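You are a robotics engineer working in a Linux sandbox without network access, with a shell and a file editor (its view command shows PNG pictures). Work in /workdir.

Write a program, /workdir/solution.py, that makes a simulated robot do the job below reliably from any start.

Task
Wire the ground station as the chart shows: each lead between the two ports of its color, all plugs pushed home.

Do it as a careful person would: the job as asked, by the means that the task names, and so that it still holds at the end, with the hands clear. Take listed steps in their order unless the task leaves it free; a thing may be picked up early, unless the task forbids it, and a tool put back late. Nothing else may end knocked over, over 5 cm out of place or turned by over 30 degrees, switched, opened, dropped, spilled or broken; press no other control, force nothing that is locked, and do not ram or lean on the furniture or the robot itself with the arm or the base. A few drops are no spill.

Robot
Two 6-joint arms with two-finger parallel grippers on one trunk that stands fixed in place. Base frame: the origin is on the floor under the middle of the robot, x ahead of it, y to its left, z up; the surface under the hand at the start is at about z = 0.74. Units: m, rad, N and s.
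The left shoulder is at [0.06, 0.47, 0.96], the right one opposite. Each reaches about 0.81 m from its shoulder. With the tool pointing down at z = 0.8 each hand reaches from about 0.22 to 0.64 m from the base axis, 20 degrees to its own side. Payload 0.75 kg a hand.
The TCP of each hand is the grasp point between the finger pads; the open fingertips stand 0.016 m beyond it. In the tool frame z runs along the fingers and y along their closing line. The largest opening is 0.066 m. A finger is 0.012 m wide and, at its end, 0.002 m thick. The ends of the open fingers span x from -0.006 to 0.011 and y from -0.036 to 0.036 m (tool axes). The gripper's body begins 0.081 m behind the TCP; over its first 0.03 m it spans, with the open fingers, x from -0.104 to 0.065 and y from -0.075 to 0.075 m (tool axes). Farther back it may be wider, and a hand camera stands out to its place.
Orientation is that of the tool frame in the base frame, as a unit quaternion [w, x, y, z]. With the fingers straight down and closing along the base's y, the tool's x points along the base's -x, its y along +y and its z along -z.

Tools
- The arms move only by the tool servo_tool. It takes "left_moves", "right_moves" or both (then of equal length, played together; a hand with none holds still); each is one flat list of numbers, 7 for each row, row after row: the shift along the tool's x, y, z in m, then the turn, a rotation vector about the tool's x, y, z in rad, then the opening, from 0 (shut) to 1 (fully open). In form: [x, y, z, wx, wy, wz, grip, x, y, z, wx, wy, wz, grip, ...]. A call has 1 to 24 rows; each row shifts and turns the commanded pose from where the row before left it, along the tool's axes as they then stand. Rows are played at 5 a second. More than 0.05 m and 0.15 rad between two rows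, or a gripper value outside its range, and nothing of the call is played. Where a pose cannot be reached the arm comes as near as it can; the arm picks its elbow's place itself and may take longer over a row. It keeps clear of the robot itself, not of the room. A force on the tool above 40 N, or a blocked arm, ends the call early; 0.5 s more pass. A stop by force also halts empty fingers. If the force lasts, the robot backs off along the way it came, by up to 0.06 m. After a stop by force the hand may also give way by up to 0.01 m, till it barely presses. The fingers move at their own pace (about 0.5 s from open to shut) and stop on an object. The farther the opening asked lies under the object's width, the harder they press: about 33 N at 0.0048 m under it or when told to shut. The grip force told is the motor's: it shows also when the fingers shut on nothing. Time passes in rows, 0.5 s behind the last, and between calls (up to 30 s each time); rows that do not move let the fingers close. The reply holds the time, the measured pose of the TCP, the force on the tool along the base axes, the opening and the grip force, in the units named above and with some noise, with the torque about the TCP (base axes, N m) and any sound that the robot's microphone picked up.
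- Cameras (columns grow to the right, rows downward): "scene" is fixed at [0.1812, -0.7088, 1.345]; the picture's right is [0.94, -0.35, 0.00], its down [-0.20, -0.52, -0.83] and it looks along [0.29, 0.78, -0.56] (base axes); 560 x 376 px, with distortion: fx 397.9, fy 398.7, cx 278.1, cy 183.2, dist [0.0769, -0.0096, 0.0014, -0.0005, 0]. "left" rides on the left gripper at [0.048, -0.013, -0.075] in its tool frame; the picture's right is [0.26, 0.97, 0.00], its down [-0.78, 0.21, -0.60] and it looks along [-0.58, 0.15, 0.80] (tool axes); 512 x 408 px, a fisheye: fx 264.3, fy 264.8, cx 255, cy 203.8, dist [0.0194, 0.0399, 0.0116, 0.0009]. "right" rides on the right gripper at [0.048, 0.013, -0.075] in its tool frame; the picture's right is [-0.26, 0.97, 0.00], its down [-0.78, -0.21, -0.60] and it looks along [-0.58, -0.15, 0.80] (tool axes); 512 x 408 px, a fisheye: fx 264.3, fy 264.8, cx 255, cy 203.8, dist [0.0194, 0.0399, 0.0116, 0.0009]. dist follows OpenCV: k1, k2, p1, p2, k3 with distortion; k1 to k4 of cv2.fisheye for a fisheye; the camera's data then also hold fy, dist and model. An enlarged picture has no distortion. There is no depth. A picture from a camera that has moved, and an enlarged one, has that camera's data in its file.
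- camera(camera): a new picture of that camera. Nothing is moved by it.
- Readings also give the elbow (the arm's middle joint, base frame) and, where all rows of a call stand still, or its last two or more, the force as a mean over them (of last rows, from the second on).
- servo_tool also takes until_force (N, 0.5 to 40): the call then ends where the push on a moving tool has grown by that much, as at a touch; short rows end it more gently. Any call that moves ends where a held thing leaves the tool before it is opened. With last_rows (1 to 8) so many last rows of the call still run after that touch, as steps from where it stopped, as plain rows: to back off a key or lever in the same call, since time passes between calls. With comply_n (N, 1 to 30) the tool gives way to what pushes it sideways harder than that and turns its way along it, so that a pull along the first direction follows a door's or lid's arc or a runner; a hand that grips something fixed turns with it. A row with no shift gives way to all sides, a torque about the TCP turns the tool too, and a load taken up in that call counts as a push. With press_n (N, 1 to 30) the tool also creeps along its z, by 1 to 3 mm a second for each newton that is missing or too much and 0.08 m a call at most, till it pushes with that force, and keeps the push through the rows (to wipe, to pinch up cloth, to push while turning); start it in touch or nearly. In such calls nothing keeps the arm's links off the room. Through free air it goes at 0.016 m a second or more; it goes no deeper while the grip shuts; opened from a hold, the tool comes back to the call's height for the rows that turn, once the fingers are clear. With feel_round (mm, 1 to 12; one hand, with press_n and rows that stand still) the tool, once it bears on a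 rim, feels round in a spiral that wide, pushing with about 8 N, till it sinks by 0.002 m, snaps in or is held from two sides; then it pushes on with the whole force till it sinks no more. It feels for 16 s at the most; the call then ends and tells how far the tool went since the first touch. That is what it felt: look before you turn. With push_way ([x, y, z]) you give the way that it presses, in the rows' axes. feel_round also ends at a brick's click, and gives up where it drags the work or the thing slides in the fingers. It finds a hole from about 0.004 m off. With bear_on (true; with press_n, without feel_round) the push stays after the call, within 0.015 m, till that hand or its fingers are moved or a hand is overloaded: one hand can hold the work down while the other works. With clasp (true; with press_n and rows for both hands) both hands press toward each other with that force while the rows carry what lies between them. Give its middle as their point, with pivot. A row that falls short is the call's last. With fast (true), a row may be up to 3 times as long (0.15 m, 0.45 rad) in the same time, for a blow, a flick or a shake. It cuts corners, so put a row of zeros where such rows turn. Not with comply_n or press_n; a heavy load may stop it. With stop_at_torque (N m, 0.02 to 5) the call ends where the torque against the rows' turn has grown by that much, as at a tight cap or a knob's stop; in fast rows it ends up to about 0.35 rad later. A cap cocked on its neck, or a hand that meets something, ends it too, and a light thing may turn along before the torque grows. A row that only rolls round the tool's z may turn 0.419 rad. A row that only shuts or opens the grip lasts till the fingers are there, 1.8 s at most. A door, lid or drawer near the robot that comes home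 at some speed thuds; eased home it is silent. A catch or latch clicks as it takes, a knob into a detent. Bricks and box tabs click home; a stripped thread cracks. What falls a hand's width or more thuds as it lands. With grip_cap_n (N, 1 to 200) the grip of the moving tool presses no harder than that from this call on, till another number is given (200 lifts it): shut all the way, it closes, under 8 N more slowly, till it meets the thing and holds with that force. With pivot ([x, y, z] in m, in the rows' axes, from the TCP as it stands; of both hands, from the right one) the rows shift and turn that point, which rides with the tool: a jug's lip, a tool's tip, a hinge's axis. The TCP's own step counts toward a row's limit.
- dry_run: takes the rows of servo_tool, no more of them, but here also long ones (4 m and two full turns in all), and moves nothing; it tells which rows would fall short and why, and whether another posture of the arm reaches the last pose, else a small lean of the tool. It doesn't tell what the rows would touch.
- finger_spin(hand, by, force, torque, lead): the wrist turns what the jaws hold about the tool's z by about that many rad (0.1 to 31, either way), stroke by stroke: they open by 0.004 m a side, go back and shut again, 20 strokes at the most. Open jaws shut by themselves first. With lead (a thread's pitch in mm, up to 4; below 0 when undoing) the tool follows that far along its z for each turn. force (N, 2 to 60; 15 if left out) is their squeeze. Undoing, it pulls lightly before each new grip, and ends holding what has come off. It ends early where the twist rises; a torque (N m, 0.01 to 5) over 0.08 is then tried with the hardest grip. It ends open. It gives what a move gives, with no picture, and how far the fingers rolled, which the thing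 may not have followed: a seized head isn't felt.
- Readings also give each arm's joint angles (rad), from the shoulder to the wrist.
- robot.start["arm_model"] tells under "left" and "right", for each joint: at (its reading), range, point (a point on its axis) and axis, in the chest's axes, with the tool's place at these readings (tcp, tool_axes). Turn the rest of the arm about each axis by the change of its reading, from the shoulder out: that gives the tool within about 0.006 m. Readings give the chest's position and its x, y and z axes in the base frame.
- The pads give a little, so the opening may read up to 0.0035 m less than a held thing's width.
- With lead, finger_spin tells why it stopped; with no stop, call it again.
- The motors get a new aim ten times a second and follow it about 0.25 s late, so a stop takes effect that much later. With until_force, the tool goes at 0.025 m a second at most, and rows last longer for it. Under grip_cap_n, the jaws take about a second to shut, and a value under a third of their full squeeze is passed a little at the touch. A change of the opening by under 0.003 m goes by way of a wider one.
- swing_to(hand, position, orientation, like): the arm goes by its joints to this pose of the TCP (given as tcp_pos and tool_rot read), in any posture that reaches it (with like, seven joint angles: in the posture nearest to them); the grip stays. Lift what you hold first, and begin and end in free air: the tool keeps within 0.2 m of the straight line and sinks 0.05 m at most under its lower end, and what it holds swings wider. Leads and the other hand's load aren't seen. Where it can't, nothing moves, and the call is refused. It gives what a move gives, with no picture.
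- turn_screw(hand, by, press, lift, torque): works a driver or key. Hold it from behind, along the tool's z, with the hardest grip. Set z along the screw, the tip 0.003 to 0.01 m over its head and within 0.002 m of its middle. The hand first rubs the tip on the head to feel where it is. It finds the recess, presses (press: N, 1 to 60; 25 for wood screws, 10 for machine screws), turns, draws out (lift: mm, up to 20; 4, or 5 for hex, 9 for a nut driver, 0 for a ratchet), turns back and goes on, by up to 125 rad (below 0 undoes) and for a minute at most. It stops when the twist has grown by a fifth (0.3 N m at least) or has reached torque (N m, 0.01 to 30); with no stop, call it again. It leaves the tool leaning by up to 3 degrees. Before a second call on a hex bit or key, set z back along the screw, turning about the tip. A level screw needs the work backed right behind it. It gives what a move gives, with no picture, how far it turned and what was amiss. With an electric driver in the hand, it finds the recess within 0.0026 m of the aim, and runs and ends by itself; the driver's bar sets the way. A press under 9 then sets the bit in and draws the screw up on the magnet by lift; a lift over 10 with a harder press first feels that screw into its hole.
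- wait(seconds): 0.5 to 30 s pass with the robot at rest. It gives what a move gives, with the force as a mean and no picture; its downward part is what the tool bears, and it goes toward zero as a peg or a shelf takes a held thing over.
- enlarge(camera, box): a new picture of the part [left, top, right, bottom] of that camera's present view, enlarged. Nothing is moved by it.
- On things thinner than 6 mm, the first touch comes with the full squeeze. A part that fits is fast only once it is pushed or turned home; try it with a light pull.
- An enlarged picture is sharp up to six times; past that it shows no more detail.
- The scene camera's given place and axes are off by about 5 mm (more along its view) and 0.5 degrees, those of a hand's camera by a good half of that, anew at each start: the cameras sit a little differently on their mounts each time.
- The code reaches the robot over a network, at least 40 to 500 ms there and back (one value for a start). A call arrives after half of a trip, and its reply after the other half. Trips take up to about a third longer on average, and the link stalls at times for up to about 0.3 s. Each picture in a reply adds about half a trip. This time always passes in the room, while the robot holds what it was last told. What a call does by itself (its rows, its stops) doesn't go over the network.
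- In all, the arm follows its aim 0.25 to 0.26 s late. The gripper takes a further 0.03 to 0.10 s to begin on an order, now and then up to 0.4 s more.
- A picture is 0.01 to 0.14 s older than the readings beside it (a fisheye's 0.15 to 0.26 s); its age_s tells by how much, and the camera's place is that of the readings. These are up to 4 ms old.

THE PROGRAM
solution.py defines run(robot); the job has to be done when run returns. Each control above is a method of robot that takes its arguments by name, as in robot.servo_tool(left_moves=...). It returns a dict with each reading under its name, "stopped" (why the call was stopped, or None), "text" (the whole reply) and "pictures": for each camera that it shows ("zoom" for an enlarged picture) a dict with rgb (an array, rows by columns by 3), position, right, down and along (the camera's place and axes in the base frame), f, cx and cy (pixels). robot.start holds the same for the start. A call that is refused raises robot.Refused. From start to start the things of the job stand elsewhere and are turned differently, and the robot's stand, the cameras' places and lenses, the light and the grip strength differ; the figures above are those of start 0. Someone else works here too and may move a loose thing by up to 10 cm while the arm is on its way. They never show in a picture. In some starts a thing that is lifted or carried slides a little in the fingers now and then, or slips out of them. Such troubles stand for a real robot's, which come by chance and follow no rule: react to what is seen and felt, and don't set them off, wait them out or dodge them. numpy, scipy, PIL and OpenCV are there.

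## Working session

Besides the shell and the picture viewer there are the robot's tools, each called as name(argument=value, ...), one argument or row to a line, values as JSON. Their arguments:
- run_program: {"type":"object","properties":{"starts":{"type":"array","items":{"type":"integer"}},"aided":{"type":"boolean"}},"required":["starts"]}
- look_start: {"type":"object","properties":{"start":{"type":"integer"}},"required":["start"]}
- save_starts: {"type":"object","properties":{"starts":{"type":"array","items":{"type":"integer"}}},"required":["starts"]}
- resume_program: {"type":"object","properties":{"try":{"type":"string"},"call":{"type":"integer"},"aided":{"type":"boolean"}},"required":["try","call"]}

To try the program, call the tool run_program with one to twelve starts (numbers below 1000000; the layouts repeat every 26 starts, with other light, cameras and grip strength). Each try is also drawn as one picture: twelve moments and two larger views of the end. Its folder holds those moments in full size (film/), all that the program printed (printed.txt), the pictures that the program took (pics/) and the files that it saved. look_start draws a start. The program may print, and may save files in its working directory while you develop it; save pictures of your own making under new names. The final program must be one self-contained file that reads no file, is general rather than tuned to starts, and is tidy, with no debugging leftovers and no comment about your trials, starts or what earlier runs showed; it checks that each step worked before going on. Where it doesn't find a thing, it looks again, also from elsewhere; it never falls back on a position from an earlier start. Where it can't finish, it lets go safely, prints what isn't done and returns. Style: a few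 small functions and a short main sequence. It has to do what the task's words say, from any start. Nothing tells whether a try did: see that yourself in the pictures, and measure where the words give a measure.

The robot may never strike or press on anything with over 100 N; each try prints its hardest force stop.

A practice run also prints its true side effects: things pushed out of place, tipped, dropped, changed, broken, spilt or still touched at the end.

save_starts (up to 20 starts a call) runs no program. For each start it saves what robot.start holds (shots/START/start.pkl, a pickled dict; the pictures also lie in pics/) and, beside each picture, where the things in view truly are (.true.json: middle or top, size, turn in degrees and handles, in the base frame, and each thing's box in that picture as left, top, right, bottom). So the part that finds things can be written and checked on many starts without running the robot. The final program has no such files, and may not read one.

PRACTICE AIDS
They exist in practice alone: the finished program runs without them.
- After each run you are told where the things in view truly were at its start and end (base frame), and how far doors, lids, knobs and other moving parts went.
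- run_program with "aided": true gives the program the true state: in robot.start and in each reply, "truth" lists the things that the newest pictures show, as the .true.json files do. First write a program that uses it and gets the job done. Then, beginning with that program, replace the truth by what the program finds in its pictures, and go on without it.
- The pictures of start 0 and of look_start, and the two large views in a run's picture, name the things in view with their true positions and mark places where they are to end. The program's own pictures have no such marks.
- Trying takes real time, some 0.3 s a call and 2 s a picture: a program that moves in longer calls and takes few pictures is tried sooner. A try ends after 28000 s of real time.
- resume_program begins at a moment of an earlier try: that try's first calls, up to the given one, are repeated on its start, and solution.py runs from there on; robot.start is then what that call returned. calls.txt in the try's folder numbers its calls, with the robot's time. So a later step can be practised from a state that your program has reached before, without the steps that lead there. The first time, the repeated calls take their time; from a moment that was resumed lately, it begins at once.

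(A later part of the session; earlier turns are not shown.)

```bash
cd /workdir && cat mk.sh && wc -l src/*.py && cat src/a_head.py && cat src/f_work.py
```

```text
#!/bin/bash
cd /workdir; cat src/[a-y]_*.py src/z_hook.py > solution.py; python3 -m pyflakes solution.py 2>/dev/null; python3 -c "import ast;ast.parse(open('solution.py').read())"
   88 src/a_head.py
   32 src/b_view.py
   90 src/c_face.py
  159 src/d_leads.py
  146 src/e_arm.py
  531 src/f_work.py
   56 src/z_hook.py
 1102 total
"""Wires the ground station: finds the boxes by their lettering, then plugs in the leads, one plug at a time."""
from dataclasses import dataclass, field, replace
from itertools import chain, islice, product

import cv2
import numpy as np
from scipy.optimize import least_squares
from scipy.spatial.transform import Rotation

# The chart: for each box, its ports from left to right with the colour of their lead.
CHART = {
    "RECEIVER": (("DC", "red"), ("AV", "yellow")),
    "POWER": (("A", "red"), ("B", "blue")),
    "RECORDER": (("IN", "yellow"), ("OUT", "green")),
    "MONITOR": (("DC", "blue"), ("AV", "green")),
}

# Sizes of the things, in m.
DESK = 0.74
LOW_BOX, TALL_BOX, SMALL_THING = 0.1, 0.17, 0.06  # heights that the hand keeps over them
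PORT_HEIGHT, PORT_SPACING, LABEL_RISE, NAME_DROP = 0.04, 0.06, 0.0207, 0.0263
WORD_SIZE = {
    "DC": (0.0248, 0.0127), "AV": (0.0233, 0.0127), "A": (0.0122, 0.0127), "B": (0.0114, 0.0127),
    "IN": (0.0165, 0.0127), "OUT": (0.031, 0.011), "RECEIVER": (0.076, 0.0108), "POWER": (0.056, 0.0108),
    "RECORDER": (0.081, 0.0103), "MONITOR": (0.0715, 0.0108),
}
BODY_RADIUS, BODY_LENGTH, BEVEL, BOOT_RADIUS, CABLE_LENGTH = 0.0065, 0.026, 0.0004, 0.00375, 0.45
PIN_LENGTH = {"red": 0.01, "blue": 0.01, "yellow": 0.014, "green": 0.014}
HOLE_RADIUS = {"red": 0.00325, "blue": 0.00325, "yellow": 0.00225, "green": 0.00225}

# The leads' colours (hue and its spread in degrees, least saturation), once the desk is balanced to WOOD.
TINT = {"red": (358, 16, 0.5), "yellow": (54, 15, 0.58), "green": (128, 42, 0.3), "blue": (222, 28, 0.35)}
WOOD = np.array([1.2, 1.0, 0.73])
# The mix of the logarithms of red, green and blue that sets each colour off from the desk and the boxes.
CHROMA = {"red": (1, -1.7, 0.7), "yellow": (-0.4, 1.2, -0.8), "green": (-0.7, 1, -0.3), "blue": (-0.4, -0.4, 0.8)}

# The hand holds a plug with its fingers pitched forward. In tool axes: where the plug points, what is up for it,
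# where its body's middle lies, and the hand's outermost corners.
PITCH = 30.0
FORWARD = np.array([-np.cos(np.radians(PITCH)), 0, np.sin(np.radians(PITCH))])
UP = np.array([-FORWARD[2], 0, FORWARD[0]])
HELD = 0.007 * FORWARD - 0.0115 * UP
CORNERS = np.array([(x, side * y, z) for side in (1, -1) for x, y, z in (
    (-0.006, 0.015, 0.016), (0, 0.05, -0.04), (-0.025, 0.075, -0.081), (0.025, 0.075, -0.081),
    (-0.104, 0.03, -0.1), (0.065, 0.03, -0.07))])
# How far ahead of the base each corner has to stay for the robot's own body; the highest may come nearest.
LEAST_AHEAD = np.where(CORNERS[:, 0] < -0.1, 0.153, 0.182)
FINGERTIP = np.array([0.0085, 0.033, 0.016])
WIDE, NARROW, TIGHT = 0.066, 0.026, 0.016  # openings of the fingers
CARRY_HEIGHT = DESK + 0.08
NEAR_EDGE = 0.29  # nearer to the robot than this, a lead is hard to take and may slide off the desk
JOINT_STIFFNESS = np.array([150, 250, 400, 26, 40, 10])  # N m per rad

# When a look finds nothing, the next is taken from this much farther forward, outward and up.
LOOK_SHIFTS = np.array([(0, 0, 0), (0.02, -0.06, 0), (-0.03, 0.07, 0.02)])
MOST_ROUNDS = 36

X, Y, Z = np.eye(3)


class Trouble(Exception):
    """A step did not work."""


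def turn(vector):
    return Rotation.from_rotvec(vector).as_matrix()


def turn_between(start, end):
    return Rotation.from_matrix(end @ start.T).as_rotvec()


def unit(vector):
    return vector / np.linalg.norm(vector)


def distance(a, b):
    return np.linalg.norm(a - b, axis=-1)


def attitude(heading, roll, pitch=PITCH):
    """The tool's axes for a heading from +x, a roll about that heading and a forward pitch, in degrees."""
    return Rotation.from_euler("ZXY", [heading, roll, -pitch], degrees=True).as_matrix() @ np.diag([-1.0, 1, -1])


def angles_of(rot):
    return Rotation.from_matrix(rot @ np.diag([-1.0, 1, -1])).as_euler("ZXY", degrees=True) * (1, 1, -1)


# ---------------------------------------------------------------- the work

@dataclass
class Port:
    box: str
    label: str
    colour: str
    place: np.ndarray
    views: dict = field(default_factory=dict)  # for each arm that reaches it: place, skew and attitude, as that arm has them
    release: tuple = None  # once a plug was let go in it: the arm that did so, and its pose
    filled: bool = False
    home: bool = False
    tries: int = 0
    failures: int = 0  # since the lead was last dragged
    dragged: bool = False
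    holds: list = field(default_factory=list)  # the places where the lead was to be taken for a drag


@dataclass
class Step:
    """A plug to put into its port; or, with an attitude and an end, a bit of its cable to drag there."""
    port: Port
    arm: Arm
    spot: Spot
    rot: np.ndarray = None
    end: np.ndarray = None


def find_boxes(arms):
    """The rough middle of each box's front, from views along the desk."""
    best = {box: (0.0, None) for box in CHART}
    for x, rise, first in ((0.34, 0.14, 0.3), (0.3, 0.12, 0.36), (0.36, 0.16, 0.33)):
        for arm in arms:
            for y in np.arange(first, -0.01, -0.12) * arm.sign:
                arm.move((x, y, DESK + rise), attitude(0, 0, 20))
                found = spot_faces(arm.look(np.array([x + 0.2, y, DESK + PORT_HEIGHT]), 130))
                best = {box: max(best[box], found[box], key=lambda match: match[0]) for box in CHART}
            arm.park()
        if all(score > 0.55 for score, _ in best.values()):
            break
    return {box: middle for box, (score, middle) in best.items() if score > 0.5}


def plugging_attitude(arm, box, middle):
    """The hand leans sideways to keep the wrist bent and in range, but only a little where it has to clear the tall box."""
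    lean = np.interp(arm.sign * middle[1], (-0.01, 0.12, 0.18, 0.33), (-20, 0, 0, 15))
    return attitude(0, arm.sign * (np.clip(lean, -6, 6) if box == "MONITOR" else lean))


def measure_box(arm, box, middle, rot):
    """The middle and the skew of a box's front, as the arm has them where it will line a plug up."""
    for back, aside in ((0.11, 0), (0.13, 0), (0.12, 0.015), (0.12, -0.015)):
        arm.move((middle[0] - back, middle[1] + aside, DESK + 0.08), rot)
        score, rough = spot_faces(arm.look(middle, 110))[box]
        if score > 0.45:
            arm.move(rough - 0.055 * X - rot @ HELD * (0, 1, 1), rot, step=0.02)
            view = arm.look(rough, 135)
            score, seen, skew = fit_face(view, box, spot_faces(view, 0.11)[box][1])
            NOTE('box', box=box, arm=arm.side, score=score, seen=seen, rough=(seen - rough) * 1000, skew=np.degrees(turn_between(np.eye(3), skew)))
            place = arm.pos + skew.T @ (seen - arm.pos)
            arm.move(arm.aim[0] + (-0.05, 0, 0.02))
            if score > 0.6:
                return place, skew
    return None


def survey(arms):
    """All ports, each measured by the arms that can plug into it."""
    boxes = find_boxes(arms)
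    offsets = (Y * PORT_SPACING / 2, -Y * PORT_SPACING / 2)
    ports = {box: [Port(box, *marking, middle + offset) for marking, offset in zip(CHART[box], offsets)]
             for box, middle in boxes.items()}
    for arm in arms:
        for box, middle in sorted(boxes.items(), key=lambda item: -arm.sign * item[1][1]):
            rot = plugging_attitude(arm, box, middle)
            in_reach = [arm.reaches(port.place - BODY_LENGTH / 2 * X - rot @ HELD, rot) for port in ports[box]]
            measured = measure_box(arm, box, middle, rot) if any(in_reach) else None
            for port, offset, reached in zip(ports[box], offsets, in_reach):
                if measured and reached:
                    port.place = measured[0] + offset
                    port.views[arm] = port.place, measured[1], rot
        arm.park()
    return [port for pair in ports.values() for port in pair if port.views]


def look_over(arms, ports, shift):
    """For each arm, maps of its side of the desk."""
    (front, middle, _), desks = np.mean([port.place for port in ports], axis=0), {arm: [] for arm in arms}
    for arm in arms:
        for x, y, pitch in ((0.29, 0.25, 0), (0.35, 0.27, 15), (0.31, 0.08, 5)):
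            outward = np.clip(middle * arm.sign + y + shift[1], -0.02, 0.4)
            arm.move((x + shift[0], outward * arm.sign, DESK + 0.23 + shift[2]), attitude(0, 0, pitch))
            desks[arm].append(DeskMap(arm.look(), np.array([front - 0.17, arm.pos[1]]), (0.21, 0.24)))
        arm.park()
    return desks


def lies_loose(spot, ports):
    """Whether a spot lies before the boxes, and is not the image of a plug that is already in."""
    camera = spot.seen_in.view.place
    seated = np.array([port.place - back * X for port in ports if port.filled and port.colour == spot.colour
                       for back in (0.013, 0.05)]).reshape(-1, 3)
    images = camera + (seated - camera) * (camera[2] - spot.centre[2]) / (camera[2] - seated[:, 2:])
    return spot.centre[0] < ports[0].place[0] + 0.025 and all(distance(images, spot.centre) > 0.04)


def loose_plugs(desks, ports):
    """The plugs that are still to go in, each from the view that was nearest to it."""
    found = [plug for desk in sum(desks.values(), []) for colour in TINT for plug in desk.plugs(colour)
             if port_for(plug, ports) and lies_loose(plug, ports)]
    plugs = []
    for plug in sorted(found, key=lambda plug: distance(plug.centre, plug.seen_in.view.place)):
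        if all(other.colour != plug.colour or distance(other.centre, plug.centre) > 0.06 for other in plugs):
            plugs.append(plug)
    return plugs


def cable_ends(desks, ports, colours):
    """For the leads of these colours, the bit of cable that lies farthest from their ports."""
    for colour in colours:
        anchor = max((port for port in ports if port.colour == colour), key=lambda port: port.filled).place
        bits = [bit for desk in sum(desks.values(), []) for bit in desk.cable(colour, anchor)
                if bit.centre[0] < anchor[0] - 0.01 and distance(bit.centre, anchor) < CABLE_LENGTH + 0.08]
        if bits:
            yield max(bits, key=lambda bit: distance(bit.centre, anchor))


def keeps_clear(pos, rot, ports):
    """Whether the hand stays off the boxes, and off the desk beside their row, where other things may stand."""
    x, y, z = (pos + CORNERS @ rot.T).T
    row, tall = [port.place[1] for port in ports], [port.place[1] for port in ports if port.box == "MONITOR"]
    front = min(ports, key=lambda port: abs(port.place[1] - pos[1])).place[0]
    on_box = (x > front - 0.012) & (z < DESK + np.where((np.abs(y[:, None] - tall) < 0.075).any(1), TALL_BOX, LOW_BOX))
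    beside = (x > front - 0.175) & (z < DESK + SMALL_THING) & ((y > max(row) + 0.11) | (y < min(row) - 0.11))
    return not any(on_box | beside)


def grasp_attitude(arm, spot, ports, most_slant):
    """How the arm can take hold of a spot, slanted to it as little as the boxes and its reach allow; None if it cannot."""
    heading, slope = np.degrees([np.arctan2(spot.axis[1], spot.axis[0]), np.arcsin(spot.axis[2])])
    if any(port.filled and distance(port.place - 0.02 * X, spot.centre) < 0.075 for port in ports):
        return None
    for slant in sorted(np.arange(-most_slant, most_slant + 1, 10), key=abs):
        rot = attitude(heading + slant, 0, PITCH + np.clip(slope, -12, 12))
        pos = spot.centre - rot @ HELD
        if abs(heading + slant) < 150 and keeps_clear(pos, rot, ports) and arm.reaches(pos, rot):
            return rot
    return None


def hover(arm, spot, rot, locate):
    """Brings the hand over a spot, and finds the spot and how to take it anew in the view from there."""
    for _ in range(3):
        arm.opening = NARROW
        pos = spot.centre - rot @ HELD
        arm.move(pos - 0.1 * rot[:, 2] if arm.reaches(pos - 0.1 * rot[:, 2], rot) else pos + 0.06 * Z, rot)
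        nearer, rot = locate(DeskMap(arm.look(), spot.centre, (0.14, 0.14)), spot)
        if rot is None:
            break
        if distance(nearer.centre, spot.centre) < 0.04:
            return nearer, rot
        spot = nearer
    raise Trouble(f"the {spot.colour} lead did not lie to hand where it had been seen")


def close_on(arm, spot, rot):
    """Lowers the fingers on both sides of a spot till their tips rest on the desk, shuts them and lifts it."""
    pos, up = spot.centre - rot @ HELD, rot @ UP
    arm.opening = spot.room + 0.014 * np.linalg.norm(np.cross(spot.axis, rot @ FORWARD))
    arm.settle(pos + 0.012 * up, rot, 0.0012)
    arm.nudge(pos + 0.004 * up, rot, learn=False)
    lag = arm.pos - arm.aim[0]
    for _ in range(12):
        arm.move(arm.aim[0] - 0.002 * up)
        NOTE('  down', at=np.array([FORWARD, Y, UP]) @ rot.T @ (arm.pos - pos) * 1000, turn=np.degrees(turn_between(rot, arm.rot)), F=np.array(STATE['moved'][arm.side + '_wrist_force']))
        pressed = (arm.pos - arm.aim[0] - lag) @ up
        if pressed > 0.0035:
            arm.move(arm.aim[0] + (pressed - 0.001) * up)
            break
    arm.grip(0)
    arm.grip(0)
    NOTE(' shut', at=np.array([FORWARD, Y, UP]) @ rot.T @ (arm.pos - pos) * 1000, slant=float(np.degrees(np.arcsin(np.cross(spot.axis, rot @ FORWARD)[2]))), w=arm.width * 1000)
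    arm.move(arm.aim[0] + 0.04 * up - 0.015 * rot @ FORWARD, step=0.015)
    if arm.width < 0.0008:
        raise Trouble(f"the fingers missed the {spot.colour} lead")


def held_plug(arm, colour, view=None):
    """The plug in the fingers, as the hand's camera has it."""
    guess = Spot(colour, arm.pos + arm.rot @ HELD, arm.rot @ FORWARD)
    plug = fit_body(view or arm.look(guess.centre, 60), guess) if 0.008 < arm.width < 0.015 else None
    if plug is None or distance(plug.centre, guess.centre) > 0.015:
        raise Trouble(f"the {colour} plug is not in the fingers")
    ahead, aside, above = np.array([FORWARD, Y, UP]) @ arm.rot.T @ (plug.centre - guess.centre)
    if not (-0.007 < ahead < 0.007 and above > -0.004 and plug.axis @ guess.axis > np.cos(np.radians(15))):
        raise Trouble(f"the {colour} plug sits badly in the fingers")
    return plug


def pick_up(arm, plug, ports):
    def locate(desk, plug):
        nearer = min(desk.plugs(plug.colour), key=lambda other: distance(other.centre, plug.centre), default=None)
        return nearer, nearer and grasp_attitude(arm, nearer, ports, 40)

    plug, rot = hover(arm, plug, grasp_attitude(arm, plug, ports, 40), locate)
    arm.opening = NARROW + 0.014 * np.linalg.norm(np.cross(plug.axis, rot @ FORWARD))
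    arm.move(plug.centre - rot @ HELD + 0.032 * rot @ UP, rot)
    for attempt in range(4):
        nearer = fit_body(arm.look(plug.centre, 70), plug)
        rot = nearer and grasp_attitude(arm, nearer, ports, 40)
        if rot is None:
< truncated lines 312-334 >
...m.pos)
        correction = turn(np.cross(plug.axis, skew @ X))
        rot, goal = correction @ arm.rot, place - skew.T @ correction @ (plug.centre + pin * plug.axis - arm.pos)
        NOTE('line', score=score, turn=np.degrees(turn_between(arm.rot, rot)), off=(goal - 0.018 * X - 0.004 * arm.sign * rot[:, 1] - arm.pos) * 1000, hole=(place - port.views[arm][0]) * 1000)
        if score > 0.55 and plug.axis @ skew @ X > np.cos(np.radians(2.5)) and distance(goal - 0.02 * X, arm.pos) < 0.01:
            return goal, rot
    raise Trouble(f"the port {port.box} {port.label} did not show in front of the plug")


def push_home(arm, goal, rot, colour):
    """Feeds the pin into the hole in short steps, pushing harder where it sticks. Tells whether the plug snapped in."""
    push = 0.0
    while True:
        depth, snapped = arm.pos[0] - goal[0], "snap" in arm.heard
        if not snapped and (push > (18 if depth > 0.003 else 9) or depth > PIN_LENGTH[colour] + 0.009):
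            return False
        arm.nudge(goal + (depth + 0.0025) * X, rot, learn=False, push=push)
        NOTE('push', err=(arm.pos - goal) * 1000, push=push, colour=colour)
        if snapped:
            return True
        push += 2.5 * (arm.pos[0] - goal[0] < depth + 0.0012)


def let_go(arm, port):
    arm.move(arm.pos, arm.rot)
    arm.grip(NARROW)
    port.release = arm, arm.pos, arm.rot


def inspect(port):
    """Looks whether a plug is in the port, and by its place under the port's label whether it is home. Returns the plug."""
    arm, pos, rot = port.release
    guess, skew = Spot(port.colour, pos + rot @ HELD, rot @ FORWARD), port.views[arm][1]
    for shift in (-0.012 * X, 0.01 * Z - 0.012 * X, -0.022 * X):
        arm.move(pos + 0.035 * rot @ UP + shift, rot, step=0.015)
        arm.opening = WIDE
        view = arm.look(guess.centre + 0.01 * X + 0.005 * Z, 75)
        plug = fit_body(view, guess)
        port.filled = port.home = plug is not None and distance(plug.centre, guess.centre) < 0.016
        NOTE('seated', port=port.box + port.label, off=plug and (plug.centre - guess.centre) * 1000)
        if port.filled:
            label = plug.centre + BODY_LENGTH / 2 * plug.axis + LABEL_RISE * skew @ Z
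            score, seen = find_mark(view, port.box, port.label, label, skew, 0.008)
            NOTE('label', score=score, rise=(seen - label) @ skew * 1000)
            port.home = score < 0.5 or (seen - label) @ skew @ Z < 0.0005
            return plug
    return None


def secure(port):
    """Checks the plug in a port. If it stands out, takes it again and pushes it home."""
    plug = inspect(port)
    for _ in range(2):
        if port.filled and not port.home:
            arm, _, rot = port.release
            arm.opening = NARROW
            for height in (0.02, 0.008, 0):
                arm.settle(plug.centre - rot @ HELD + height * rot @ UP, rot, 0.001)
            arm.grip(0)
            NOTE('again', w=arm.width * 1000)
            push_home(arm, arm.pos - 0.006 * X, rot, port.colour)
            let_go(arm, port)
            plug = inspect(port)


def plug_in(arm, port):
    """Carries the held plug to its port and pushes it home. After a miss it backs off, looks again and aims a little aside."""
    place, _, rot = port.views[arm]
    arm.move((min(arm.aim[0][0], place[0] - 0.11), arm.aim[0][1], CARRY_HEIGHT))
    arm.move((place[0] - 0.11, place[1], CARRY_HEIGHT), rot)
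    for offset in (0 * Z, 0 * Z, -Z, Z, Y, -Y):
        goal, rot = line_up(arm, port, rot)
        for short in (0.011, 0.008, 0.005, 0.002):
            arm.nudge(goal + 0.002 * offset - short * X, rot)
        NOTE('before', err=(arm.pos - goal) * 1000, colour=port.colour)
        if push_home(arm, goal + 0.002 * offset, rot, port.colour):
            let_go(arm, port)
            secure(port)
            break
        arm.move(goal - 0.02 * X, rot, step=0.008)
    if not port.filled:
        raise Trouble(f"the {port.colour} plug did not snap into {port.box} {port.label}")


def check_all(arms, ports):
    """Looks at every plug once more, and counts a port as free if its plug has come out."""
    for arm in arms:
        own = [port for port in ports if port.release and port.release[0] is arm]
        for port in own:
            _, pos, rot = port.release
            arm.move(pos + (-0.06, 0, 0.055), rot)
            secure(port)
            arm.move(pos + (-0.06, 0, 0.055))
        if own:
            arm.park()


def pinned_length(plug, port, ports):
    """How far behind a plug a lead lies across its cable that it would hook and pull out on the way to this port; else 0."""
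    lengths = [0.0]
    for colour in {other.colour for other in ports if other.filled} - {plug.colour}:
        if sum(distance(other.place, port.place) for other in ports if other.colour == colour) > CABLE_LENGTH + 0.05:
            lengths += [distance(point, plug.centre) for point in plug.seen_in.crossings(plug.colour, colour)
                        if (point - plug.centre)[1] * (point - port.place)[1] < 0]
    return max(length for length in lengths if length < 0.15)


def holds(arm, desk, near, ports, most_slant):
    """The free bits of a cable on the desk that the arm can take, with attitudes; near and roomy ones first."""
    seated = [port.place for port in ports if port.filled and port.colour == near.colour]
    bits = [replace(bit, room=TIGHT if desk.crowded(bit, 0.035, 0.02) else NARROW) for bit in desk.cable(near.colour, near.centre)
            if all(distance(place, bit.centre) > 0.17 for place in seated) and not desk.crowded(bit, 0.02, 0.011)]
    for bit in sorted(bits, key=lambda bit: distance(bit.centre, near.centre) + 0.06 * (bit.room == TIGHT)):
        for way in sorted((1, -1), key=lambda way: -way * bit.axis @ near.axis):
            spot = replace(bit, axis=way * bit.axis)
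            rot = grasp_attitude(arm, spot, ports, most_slant)
            if rot is not None:
                yield spot, rot


def drag_cost(step, plug, desks, ports):
    """How poor a choice a drag is. The cable leaves the fingers straight and then trails behind."""
    port, spot, end = step.port, step.spot, step.end
    length, trailing = distance(spot.centre, plug.centre), unit(plug.centre - end)
    directness = spot.axis @ unit(plug.centre - spot.centre)
    straight = np.sign(directness) * step.rot @ FORWARD
    rest = CABLE_LENGTH - 1.2 * length if abs(directness) > 0.7 else 0
    taut = any(distance(end, other.place) > max(distance(spot.centre, other.place), rest)
               for other in ports if other.filled and other.colour == plug.colour)
    if taut or trailing @ straight < 0 or distance(end, plug.centre) < length + 0.05:
        return np.inf
    way = unit(0.05 * straight + (length - 0.04) * trailing)
    drawn = Spot(plug.colour, end + (length + 0.015) * way, way)
    cost = length + distance(end, spot.centre) + 0.15 * np.linalg.norm(np.cross(spot.axis, straight))
    cost += 0.5 * (1 - abs(directness)) + 0.15 * (spot.room == TIGHT)
    cost += 0.3 * sum(distance(spot.centre, place) < 0.02 for place in port.holds)
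    cost += 0.3 * any(desk.crowded(drawn, half_width=0.025) for desk in sum(desks.values(), []))
    cost += 3 * max(0, drawn.centre[0] - (port.place[0] - 0.11)) + 10 * max(0, NEAR_EDGE - min(end[0], drawn.centre[0]))
    if arm_for(drawn, port, ports, 0) is None:
        cost += 1 + 4 * distance(drawn.centre, port.place - 0.17 * X)
    return cost


def plan_drag(plug, desks, ports, bold):
    """The best drag that brings a plug to hand; None if there is none."""
    ends = [np.array([x, y, plug.centre[2]]) for x, y in product(np.arange(0.27, 0.43, 0.03), np.arange(-0.36, 0.37, 0.04))]
    port, steps = port_for(plug, ports), []
    least = max(0.045, pinned_length(plug, port, ports))
    for arm in desks:
        for desk in desks[arm]:
            usable = ((spot, rot) for spot, rot in holds(arm, desk, plug, ports, 50)
                      if distance(spot.centre, plug.centre) > least and (spot.room > TIGHT or bold or port.failures))
            steps += [Step(port, arm, spot, rot, end) for spot, rot in islice(usable, 0, 22, 7) for end in ends
                      if arm.reaches(end - rot @ HELD, rot) and keeps_clear(end - rot @ HELD, rot, ports)]
    costs = [drag_cost(step, plug, desks, ports) for step in steps]
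    NOTE('plan', cost=float(min(costs, default=np.inf)), n=len(steps))
    return steps[np.argmin(costs)] if min(costs, default=np.inf) < np.inf else None


def drag(arm, spot, rot, end, ports):
    """Takes a lead by its cable and drags it along the desk."""
    def locate(desk, spot):
        return next(holds(arm, desk, spot, ports, 60), (None, None))

    spot, rot = hover(arm, spot, rot, locate)
    for height in (0.032, 0.018):
        arm.move(spot.centre - rot @ HELD + height * Z, rot)
        spot, rot = locate(DeskMap(arm.look(), spot.centre, (0.05, 0.05)), spot)
        if rot is None:
            raise Trouble("from close by, the cable did not lie to hand")
    close_on(arm, replace(spot, centre=spot.centre + 0.004 * rot @ FORWARD), rot)
    arm.move((*(end - rot @ HELD)[:2], DESK + 0.045), step=0.015)
    NOTE('dragged', w=arm.width * 1000, room=spot.room * 1000)


def withdraw(arm, ports):
    """Lays down whatever the fingers hold, clear of the boxes, and parks the arm."""
    for _ in range(3):
        try:
            if arm.opening == 0 and arm.width > 0.0008:
                clear = min(arm.pos[0], ports[0].place[0] - 0.11)
                arm.move((clear, *arm.pos[1:]), arm.rot, step=0.015)
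                arm.nudge(np.array([clear, arm.pos[1], DESK + 0.027]), attitude(angles_of(arm.rot)[0], 0), learn=False)
            arm.grip(arm.opening or NARROW)
            return arm.park()
        except Trouble as trouble:
            print(trouble)
            arm.opening = NARROW


def port_for(plug, ports):
    """Of the free ports of a plug's colour, the one toward which it lies."""
    free = [port for port in ports if port.colour == plug.colour and not port.filled]
    return min(free, key=lambda port: abs(port.place - plug.centre - 0.3 * plug.axis)[1], default=None)


def arm_for(plug, port, ports, most_slant=20):
    """The arm that reaches the port and can take the plug most squarely; None if there is none."""
    arms = sorted(port.views, key=lambda arm: distance(arm.shoulder, plug.centre))
    return next((arm for slant in range(0, most_slant + 1, 10) for arm in arms
                 if grasp_attitude(arm, plug, ports, slant) is not None), None)


def goes_first(plug, plugs, ports):
    """Of a lead's two loose plugs, the one nearer to its port goes first; it then draws the other along."""
    def way(plug):
        port = port_for(plug, ports)
        return abs(port.place[1] - plug.centre[1]) + 0.05 * port.failures

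    ways = [way(other) for other in plugs if other.colour == plug.colour and other is not plug]
    return way(plug) <= min(ways, default=0.15) or any(port.filled for port in ports if port.colour == plug.colour)


def urgency(plug, plugs, ports):
    """Leads near the boxes come first, before cables hang over them, and so does one that was just dragged to hand."""
    port, ahead = port_for(plug, ports), max(other.centre[0] for other in plugs if other.colour == plug.colour)
    return ahead + 0.15 * port.dragged - 0.03 * port.tries - 0.04 * plug.seen_in.crowded(plug)


def plan_step(plug, desks, ports, bold):
    """Plugging a plug in, or a drag to a better place if it does not lie free to hand; None if neither can be done."""
    port = port_for(plug, ports)
    arm = arm_for(plug, port, ports)
    pinned = pinned_length(plug, port, ports) > 0 and len(port.holds) < 6
    crowded = plug.seen_in.crowded(plug) and len(port.holds) < 3
    NOTE('handle', colour=plug.colour, at=plug.centre, port=port.box + port.label, arm=arm and arm.side, bold=bold, crowded=plug.seen_in.crowded(plug), pinned=float(pinned_length(plug, port, ports)))
    step = plan_drag(plug, desks, ports, bold) if arm is None or pinned or crowded or port.failures % 3 == 2 else None
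    return step or (Step(port, arm, plug) if arm and (bold or not pinned) else None)


def next_step(desks, ports, bold):
    """The most urgent step that can be done. When bold, also one that had better wait, or a drag of a lead whose plug is hidden."""
    plugs = loose_plugs(desks, ports)
    ready = sorted((plug for plug in plugs if bold or goes_first(plug, plugs, ports)),
                   key=lambda plug: (urgency(plug, plugs, ports), goes_first(plug, plugs, ports)), reverse=True)
    hidden = {port.colour for port in ports if bold and not port.filled} - {plug.colour for plug in plugs}
    steps = chain((plan_step(plug, desks, ports, bold) for plug in ready),
                  (plan_drag(bit, desks, ports, bold) for bit in cable_ends(desks, ports, sorted(hidden))))
    return next(filter(None, steps), None)


def carry_out(step, ports):
    """Does a step and keeps count of how it went."""
    port, arm = step.port, step.arm
    port.tries += 1
    try:
        if step.end is None:
            pick_up(arm, step.spot, ports)
            plug_in(arm, port)
        else:
            port.holds.append(step.spot.centre)
            NOTE('tug', arm=arm.side, at=step.spot.centre, angles=angles_of(step.rot), end=step.end, room=step.spot.room * 1000)
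            drag(arm, step.spot, step.rot, step.end, ports)
            port.dragged, port.failures = True, 0
    except Trouble as trouble:
        print(trouble)
        port.failures += 1
    withdraw(arm, ports)


def wire(arms, ports):
    """Looks at the desk and does the most urgent step, till all plugs are seen to be in."""
    idle = 0
    for _ in range(MOST_ROUNDS):
        try:
            desks = look_over(arms, ports, LOOK_SHIFTS[idle % len(LOOK_SHIFTS)])
            step = next_step(desks, ports, bold=idle >= len(LOOK_SHIFTS))
            idle = 0 if step else idle + 1
            if step:
                carry_out(step, ports)
            if step and not step.port.filled or all(port.filled for port in ports):
                check_all(arms, ports)
                if all(port.filled for port in ports):
                    return
        except Trouble as trouble:
            print(trouble)
            for arm in arms:
                withdraw(arm, ports)
    check_all(arms, ports)


def run(robot):
    arms, ports = [Arm(robot, side) for side in ("left", "right")], []
    try:
        for arm in arms:
            arm.calibrate()
            arm.park()
        ports = survey(arms)
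        if ports:
            wire(arms, ports)
    except Trouble as trouble:
        print(trouble)
        for arm in arms:
            withdraw(arm, ports)
    done = {(port.box, port.label) for port in ports if port.home}
    missing = [f"{box} {label}" for box in CHART for label, _ in CHART[box] if (box, label) not in done]
    print("Not pushed home: " + ", ".join(missing) if missing else "All eight plugs are home.")
```

```bash
cd /workdir && sed -n 160,200p src/f_work.py && cat src/d_leads.py
```

```text
            break
        if distance(nearer.centre, spot.centre) < 0.04:
            return nearer, rot
        spot = nearer
    raise Trouble(f"the {spot.colour} lead did not lie to hand where it had been seen")


def close_on(arm, spot, rot):
    """Lowers the fingers on both sides of a spot till their tips rest on the desk, shuts them and lifts it."""
    pos, up = spot.centre - rot @ HELD, rot @ UP
    arm.opening = spot.room + 0.014 * np.linalg.norm(np.cross(spot.axis, rot @ FORWARD))
    arm.settle(pos + 0.012 * up, rot, 0.0012)
    arm.nudge(pos + 0.004 * up, rot, learn=False)
    lag = arm.pos - arm.aim[0]
    for _ in range(12):
        arm.move(arm.aim[0] - 0.002 * up)
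        NOTE('  down', at=np.array([FORWARD, Y, UP]) @ rot.T @ (arm.pos - pos) * 1000, turn=np.degrees(turn_between(rot, arm.rot)), F=np.array(STATE['moved'][arm.side + '_wrist_force']))
        pressed = (arm.pos - arm.aim[0] - lag) @ up
        if pressed > 0.0035:
            arm.move(arm.aim[0] + (pressed - 0.001) * up)
            break
    arm.grip(0)
    arm.grip(0)
    NOTE(' shut', at=np.array([FORWARD, Y, UP]) @ rot.T @ (arm.pos - pos) * 1000, slant=float(np.degrees(np.arcsin(np.cross(spot.axis, rot @ FORWARD)[2]))), w=arm.width * 1000)
    arm.move(arm.aim[0] + 0.04 * up - 0.015 * rot @ FORWARD, step=0.015)
    if arm.width < 0.0008:
        raise Trouble(f"the fingers missed the {spot.colour} lead")


def held_plug(arm, colour, view=None):
    """The plug in the fingers, as the hand's camera has it."""
    guess = Spot(colour, arm.pos + arm.rot @ HELD, arm.rot @ FORWARD)
    plug = fit_body(view or arm.look(guess.centre, 60), guess) if 0.008 < arm.width < 0.015 else None
    if plug is None or distance(plug.centre, guess.centre) > 0.015:
        raise Trouble(f"the {colour} plug is not in the fingers")
    ahead, aside, above = np.array([FORWARD, Y, UP]) @ arm.rot.T @ (plug.centre - guess.centre)
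    if not (-0.007 < ahead < 0.007 and above > -0.004 and plug.axis @ guess.axis > np.cos(np.radians(15))):
        raise Trouble(f"the {colour} plug sits badly in the fingers")
    return plug



# ---------------------------------------------------------------- the leads

@dataclass
class Spot:
    """A place to take hold of a lead: a plug's body, with the way that it points, or a bit of cable."""
    colour: str
    centre: np.ndarray
    axis: np.ndarray
    seen_in: object = None
    room: float = NARROW  # how far the fingers may open around it


def colour_mask(rgb, colour):
    hue, saturation, value = cv2.split(cv2.cvtColor(rgb, cv2.COLOR_RGB2HSV))
    middle, spread, least = TINT[colour]
    return np.uint8((np.abs((hue - middle + 180) % 360 - 180) < spread) & (saturation > least) & (value > 0.12))


def white_balance(view):
    """The gains that give the desk, which fills the near side of the view, the colour WOOD."""
    near = view.rgb[:len(view.rgb) // 3].reshape(-1, 3)
    wood = near[(near[:, 0] > 0.3) & (near[:, 0] < 0.98) & (near[:, 0] > 1.2 * near[:, 2])]
    return WOOD / np.median(wood / wood[:, 1:2], axis=0) if len(wood) > 500 else 1.0


def disc(diameter):
    return cv2.getStructuringElement(cv2.MORPH_ELLIPSE, (diameter, diameter))


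def long_axis(points):
    return np.linalg.svd(points - points.mean(0), full_matrices=False)[2][0]


class DeskMap:
    """What a view shows of the leads that lie on a patch of the desk."""
    STEP = 0.001

    def __init__(self, view, middle, half_size):
        self.view = view
        rgb, self.points = view.flatten(np.r_[middle[:2], DESK + BODY_RADIUS], X, Y, half_size, self.STEP)
        where = view.pixels(self.points)
        inside = ((where > 0) & (where < np.array(view.rgb.shape[1::-1]) - 1)).all(2)
        inside[[0, -1]] = inside[:, [0, -1]] = False
        self.masks = {colour: colour_mask(rgb, colour) & inside for colour in TINT}
        self.others = {colour: sum(self.masks.values()) - mask for colour, mask in self.masks.items()}
        self.brightness = rgb.max(2)

    def around(self, layer, spot, along, across):
        """The cells of a layer within a rectangle that is given in a spot's own axes."""
        u, v = np.meshgrid(np.arange(*along, self.STEP), np.arange(*across, self.STEP))
        places = spot.centre + u[..., None] * spot.axis + v[..., None] * np.cross(Z, spot.axis)
        cells = np.float32((places - self.points[0, 0])[..., :2] / self.STEP)
        return cv2.remap(np.float32(layer), cells, None, cv2.INTER_LINEAR, borderMode=cv2.BORDER_REPLICATE)

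    def crowded(self, spot, half_length=0.014, half_width=0.018):
        """Whether another lead lies where the fingers would come down."""
        return self.around(self.others[spot.colour], spot, (-half_length, half_length), (-half_width, half_width)).sum() > 30

    def rear_score(self, spot):
        """How clearly a dark boot follows on the rear of a body, with its cable behind it or another that may hide it."""
        body = np.median(self.around(self.brightness, spot, (-0.008, 0.008), (-0.004, 0.004)))
        boot = np.percentile(self.around(self.brightness, spot, (-0.026, -0.014), (-0.005, 0.005)), 15)
        own, other = (self.around(masks[spot.colour], spot, (-0.045, -0.028), (-width, width)).max(0).mean()
                      for masks, width in ((self.masks, 0.016), (self.others, 0.007)))
        return (1 - boot / body) * min(1, 0.25 + 2 * own + 0.5 * other)

    def is_plug(self, spot):
        """Whether a spot has a boot and a thinner cable behind it, and no cable running on ahead."""
        cable, body, ahead = (np.median(self.around(self.masks[spot.colour], spot, along, (-0.012, 0.012)).sum(0))
                              for along in ((-0.044, -0.028), (-0.008, 0.008), (0.02, 0.04)))
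        return self.rear_score(spot) > 0.42 and body > 1.3 * cable and ahead < 2

    def thick(self, colour):
        """The parts of one colour that are wider than a cable, also where a highlight or another cable runs across them."""
        return cv2.morphologyEx(cv2.morphologyEx(self.masks[colour], cv2.MORPH_CLOSE, disc(9)), cv2.MORPH_OPEN, disc(9))

    def crossings(self, colour, other):
        return self.points[cv2.dilate(self.masks[colour], disc(13)) & self.masks[other] > 0]

    def plugs(self, colour):
        count, labels = cv2.connectedComponents(self.thick(colour))
        blobs = [self.points[labels == label] for label in range(1, count)]
        plugs = [max((Spot(colour, blob.mean(0), way * long_axis(blob), self) for way in (1, -1)), key=self.rear_score)
                 for blob in blobs if 170 < len(blob) < 900]
        return [plug for plug in plugs if self.is_plug(plug)]

    def cable(self, colour, near):
        """Bits of a lead's cable, those nearest to a point first."""
        points = self.points[self.masks[colour] > cv2.dilate(self.thick(colour), disc(25))]
        for point in points[np.argsort(distance(points, near))][::20]:
            bit = points[distance(points, point) < 0.012]
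            if len(bit) > 40 and distance(bit.mean(0), point) < 0.004:
                yield Spot(colour, bit.mean(0), long_axis(bit), self)


def body_edges(plug, eye):
    """Points on the edges of a plug's colour as seen from the eye, and at each the way out of that colour."""
    side = unit(np.cross(plug.axis, eye - plug.centre))
    angles, half = np.linspace(0, np.pi, 15)[:, None], plug.axis * (BODY_LENGTH / 2 - BEVEL)
    arc = np.cos(angles) * side + np.sin(angles) * np.cross(side, plug.axis)
    flank, sides = np.linspace(-0.8, 0.8, 6)[:, None] * half, np.tile(side, (6, 1))
    ways = np.r_[arc, -arc, sides, -sides]
    body = np.r_[np.tile(half, (15, 1)), np.tile(-half, (15, 1)), flank, flank] + 0.99 * BODY_RADIUS * ways
    boot = BOOT_RADIUS * arc[1:-1] - plug.axis * BODY_LENGTH / 2
    return plug.centre + np.r_[body, boot], np.r_[ways, -arc[1:-1]]


def fit_edges(view, guess):
    """Moves a guessed plug onto the edges in the picture. Returns the share of its outline that fits, and the plug."""
    millimetre = view.focal[0] * 0.001 / distance(guess.centre, view.place)
    tint = np.log(view.rgb + 0.04) @ np.float32(CHROMA[guess.colour])
    side = unit(np.cross(Z, guess.axis))

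    def changed(change):
        twist = turn(change[3] * side + change[4] * np.cross(guess.axis, side))
        return Spot(guess.colour, guess.centre + change[:3], twist @ guess.axis)

    def contrast(points, ways, width):
        smooth = cv2.GaussianBlur(tint, (0, 0), 600 * width * millimetre)
        inner, outer = (cv2.remap(smooth, np.float32(view.pixels(points + sign * width * ways)), None, cv2.INTER_LINEAR)
                        for sign in (-1, 1))
        return inner - outer

    points, ways = body_edges(guess, view.place)
    steps = np.arange(-0.014, 0.0141, 0.001)
    shifts = np.array([a * view.axes[0] + b * view.axes[1] for a in steps for b in steps])
    scores = np.clip(contrast(points + shifts[:, None], ways, 0.001), -0.2, 0.5).sum(1)
    change = np.r_[shifts[scores.argmax()], 0, 0]
    for reach in (0.003, 0.002, 0.0012, 0.0006):
        points, ways = body_edges(changed(change), view.place)
        tried = points + np.linspace(-reach, reach, 41)[:, None, None] * ways
        strength = contrast(tried, ways, max(reach / 6, 0.0002))
        edges, weights = view.pixels(tried[strength.argmax(0), range(len(points))]), np.clip(strength.max(0) / 0.25, 0, 1)
        outward = view.pixels(points + 0.001 * ways) - view.pixels(points)
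        outward /= np.linalg.norm(outward, axis=1, keepdims=True) * millimetre

        def gaps(change):
            return ((view.pixels(body_edges(changed(change), view.place)[0]) - edges) * outward).sum(1)

        change += least_squares(lambda step: np.r_[weights * gaps(change + step), (change + step) * (30, 30, 30, 1, 1)],
                                np.zeros(5), loss="cauchy", f_scale=250 * reach, x_scale=(0.01, 0.01, 0.01, 0.5, 0.5)).x
    QUALITY[:] = [np.mean((weights > 0.5) & (np.abs(gaps(change)) < 0.35)), edges, weights]
    return np.mean((weights > 0.5) & (np.abs(gaps(change)) < 0.35)), changed(change)


def fit_body(view, guess):
    """The plug that fits the picture best near a guess; None if there is none."""
    best = 0.5, None
    for nearer, slope in ((0, 0), (0.15, 0), (0.1, 0.25), (-0.12, 0), (0, -0.2)):
        start = Spot(guess.colour, guess.centre + nearer * (view.place - guess.centre), unit(guess.axis + slope * Z))
        best = max(best, fit_edges(view, start), key=lambda fit: fit[0])
        if best[0] > 0.7:
            break
    QUALITY[0] = best[0]
    return best[1]


QUALITY = []
```

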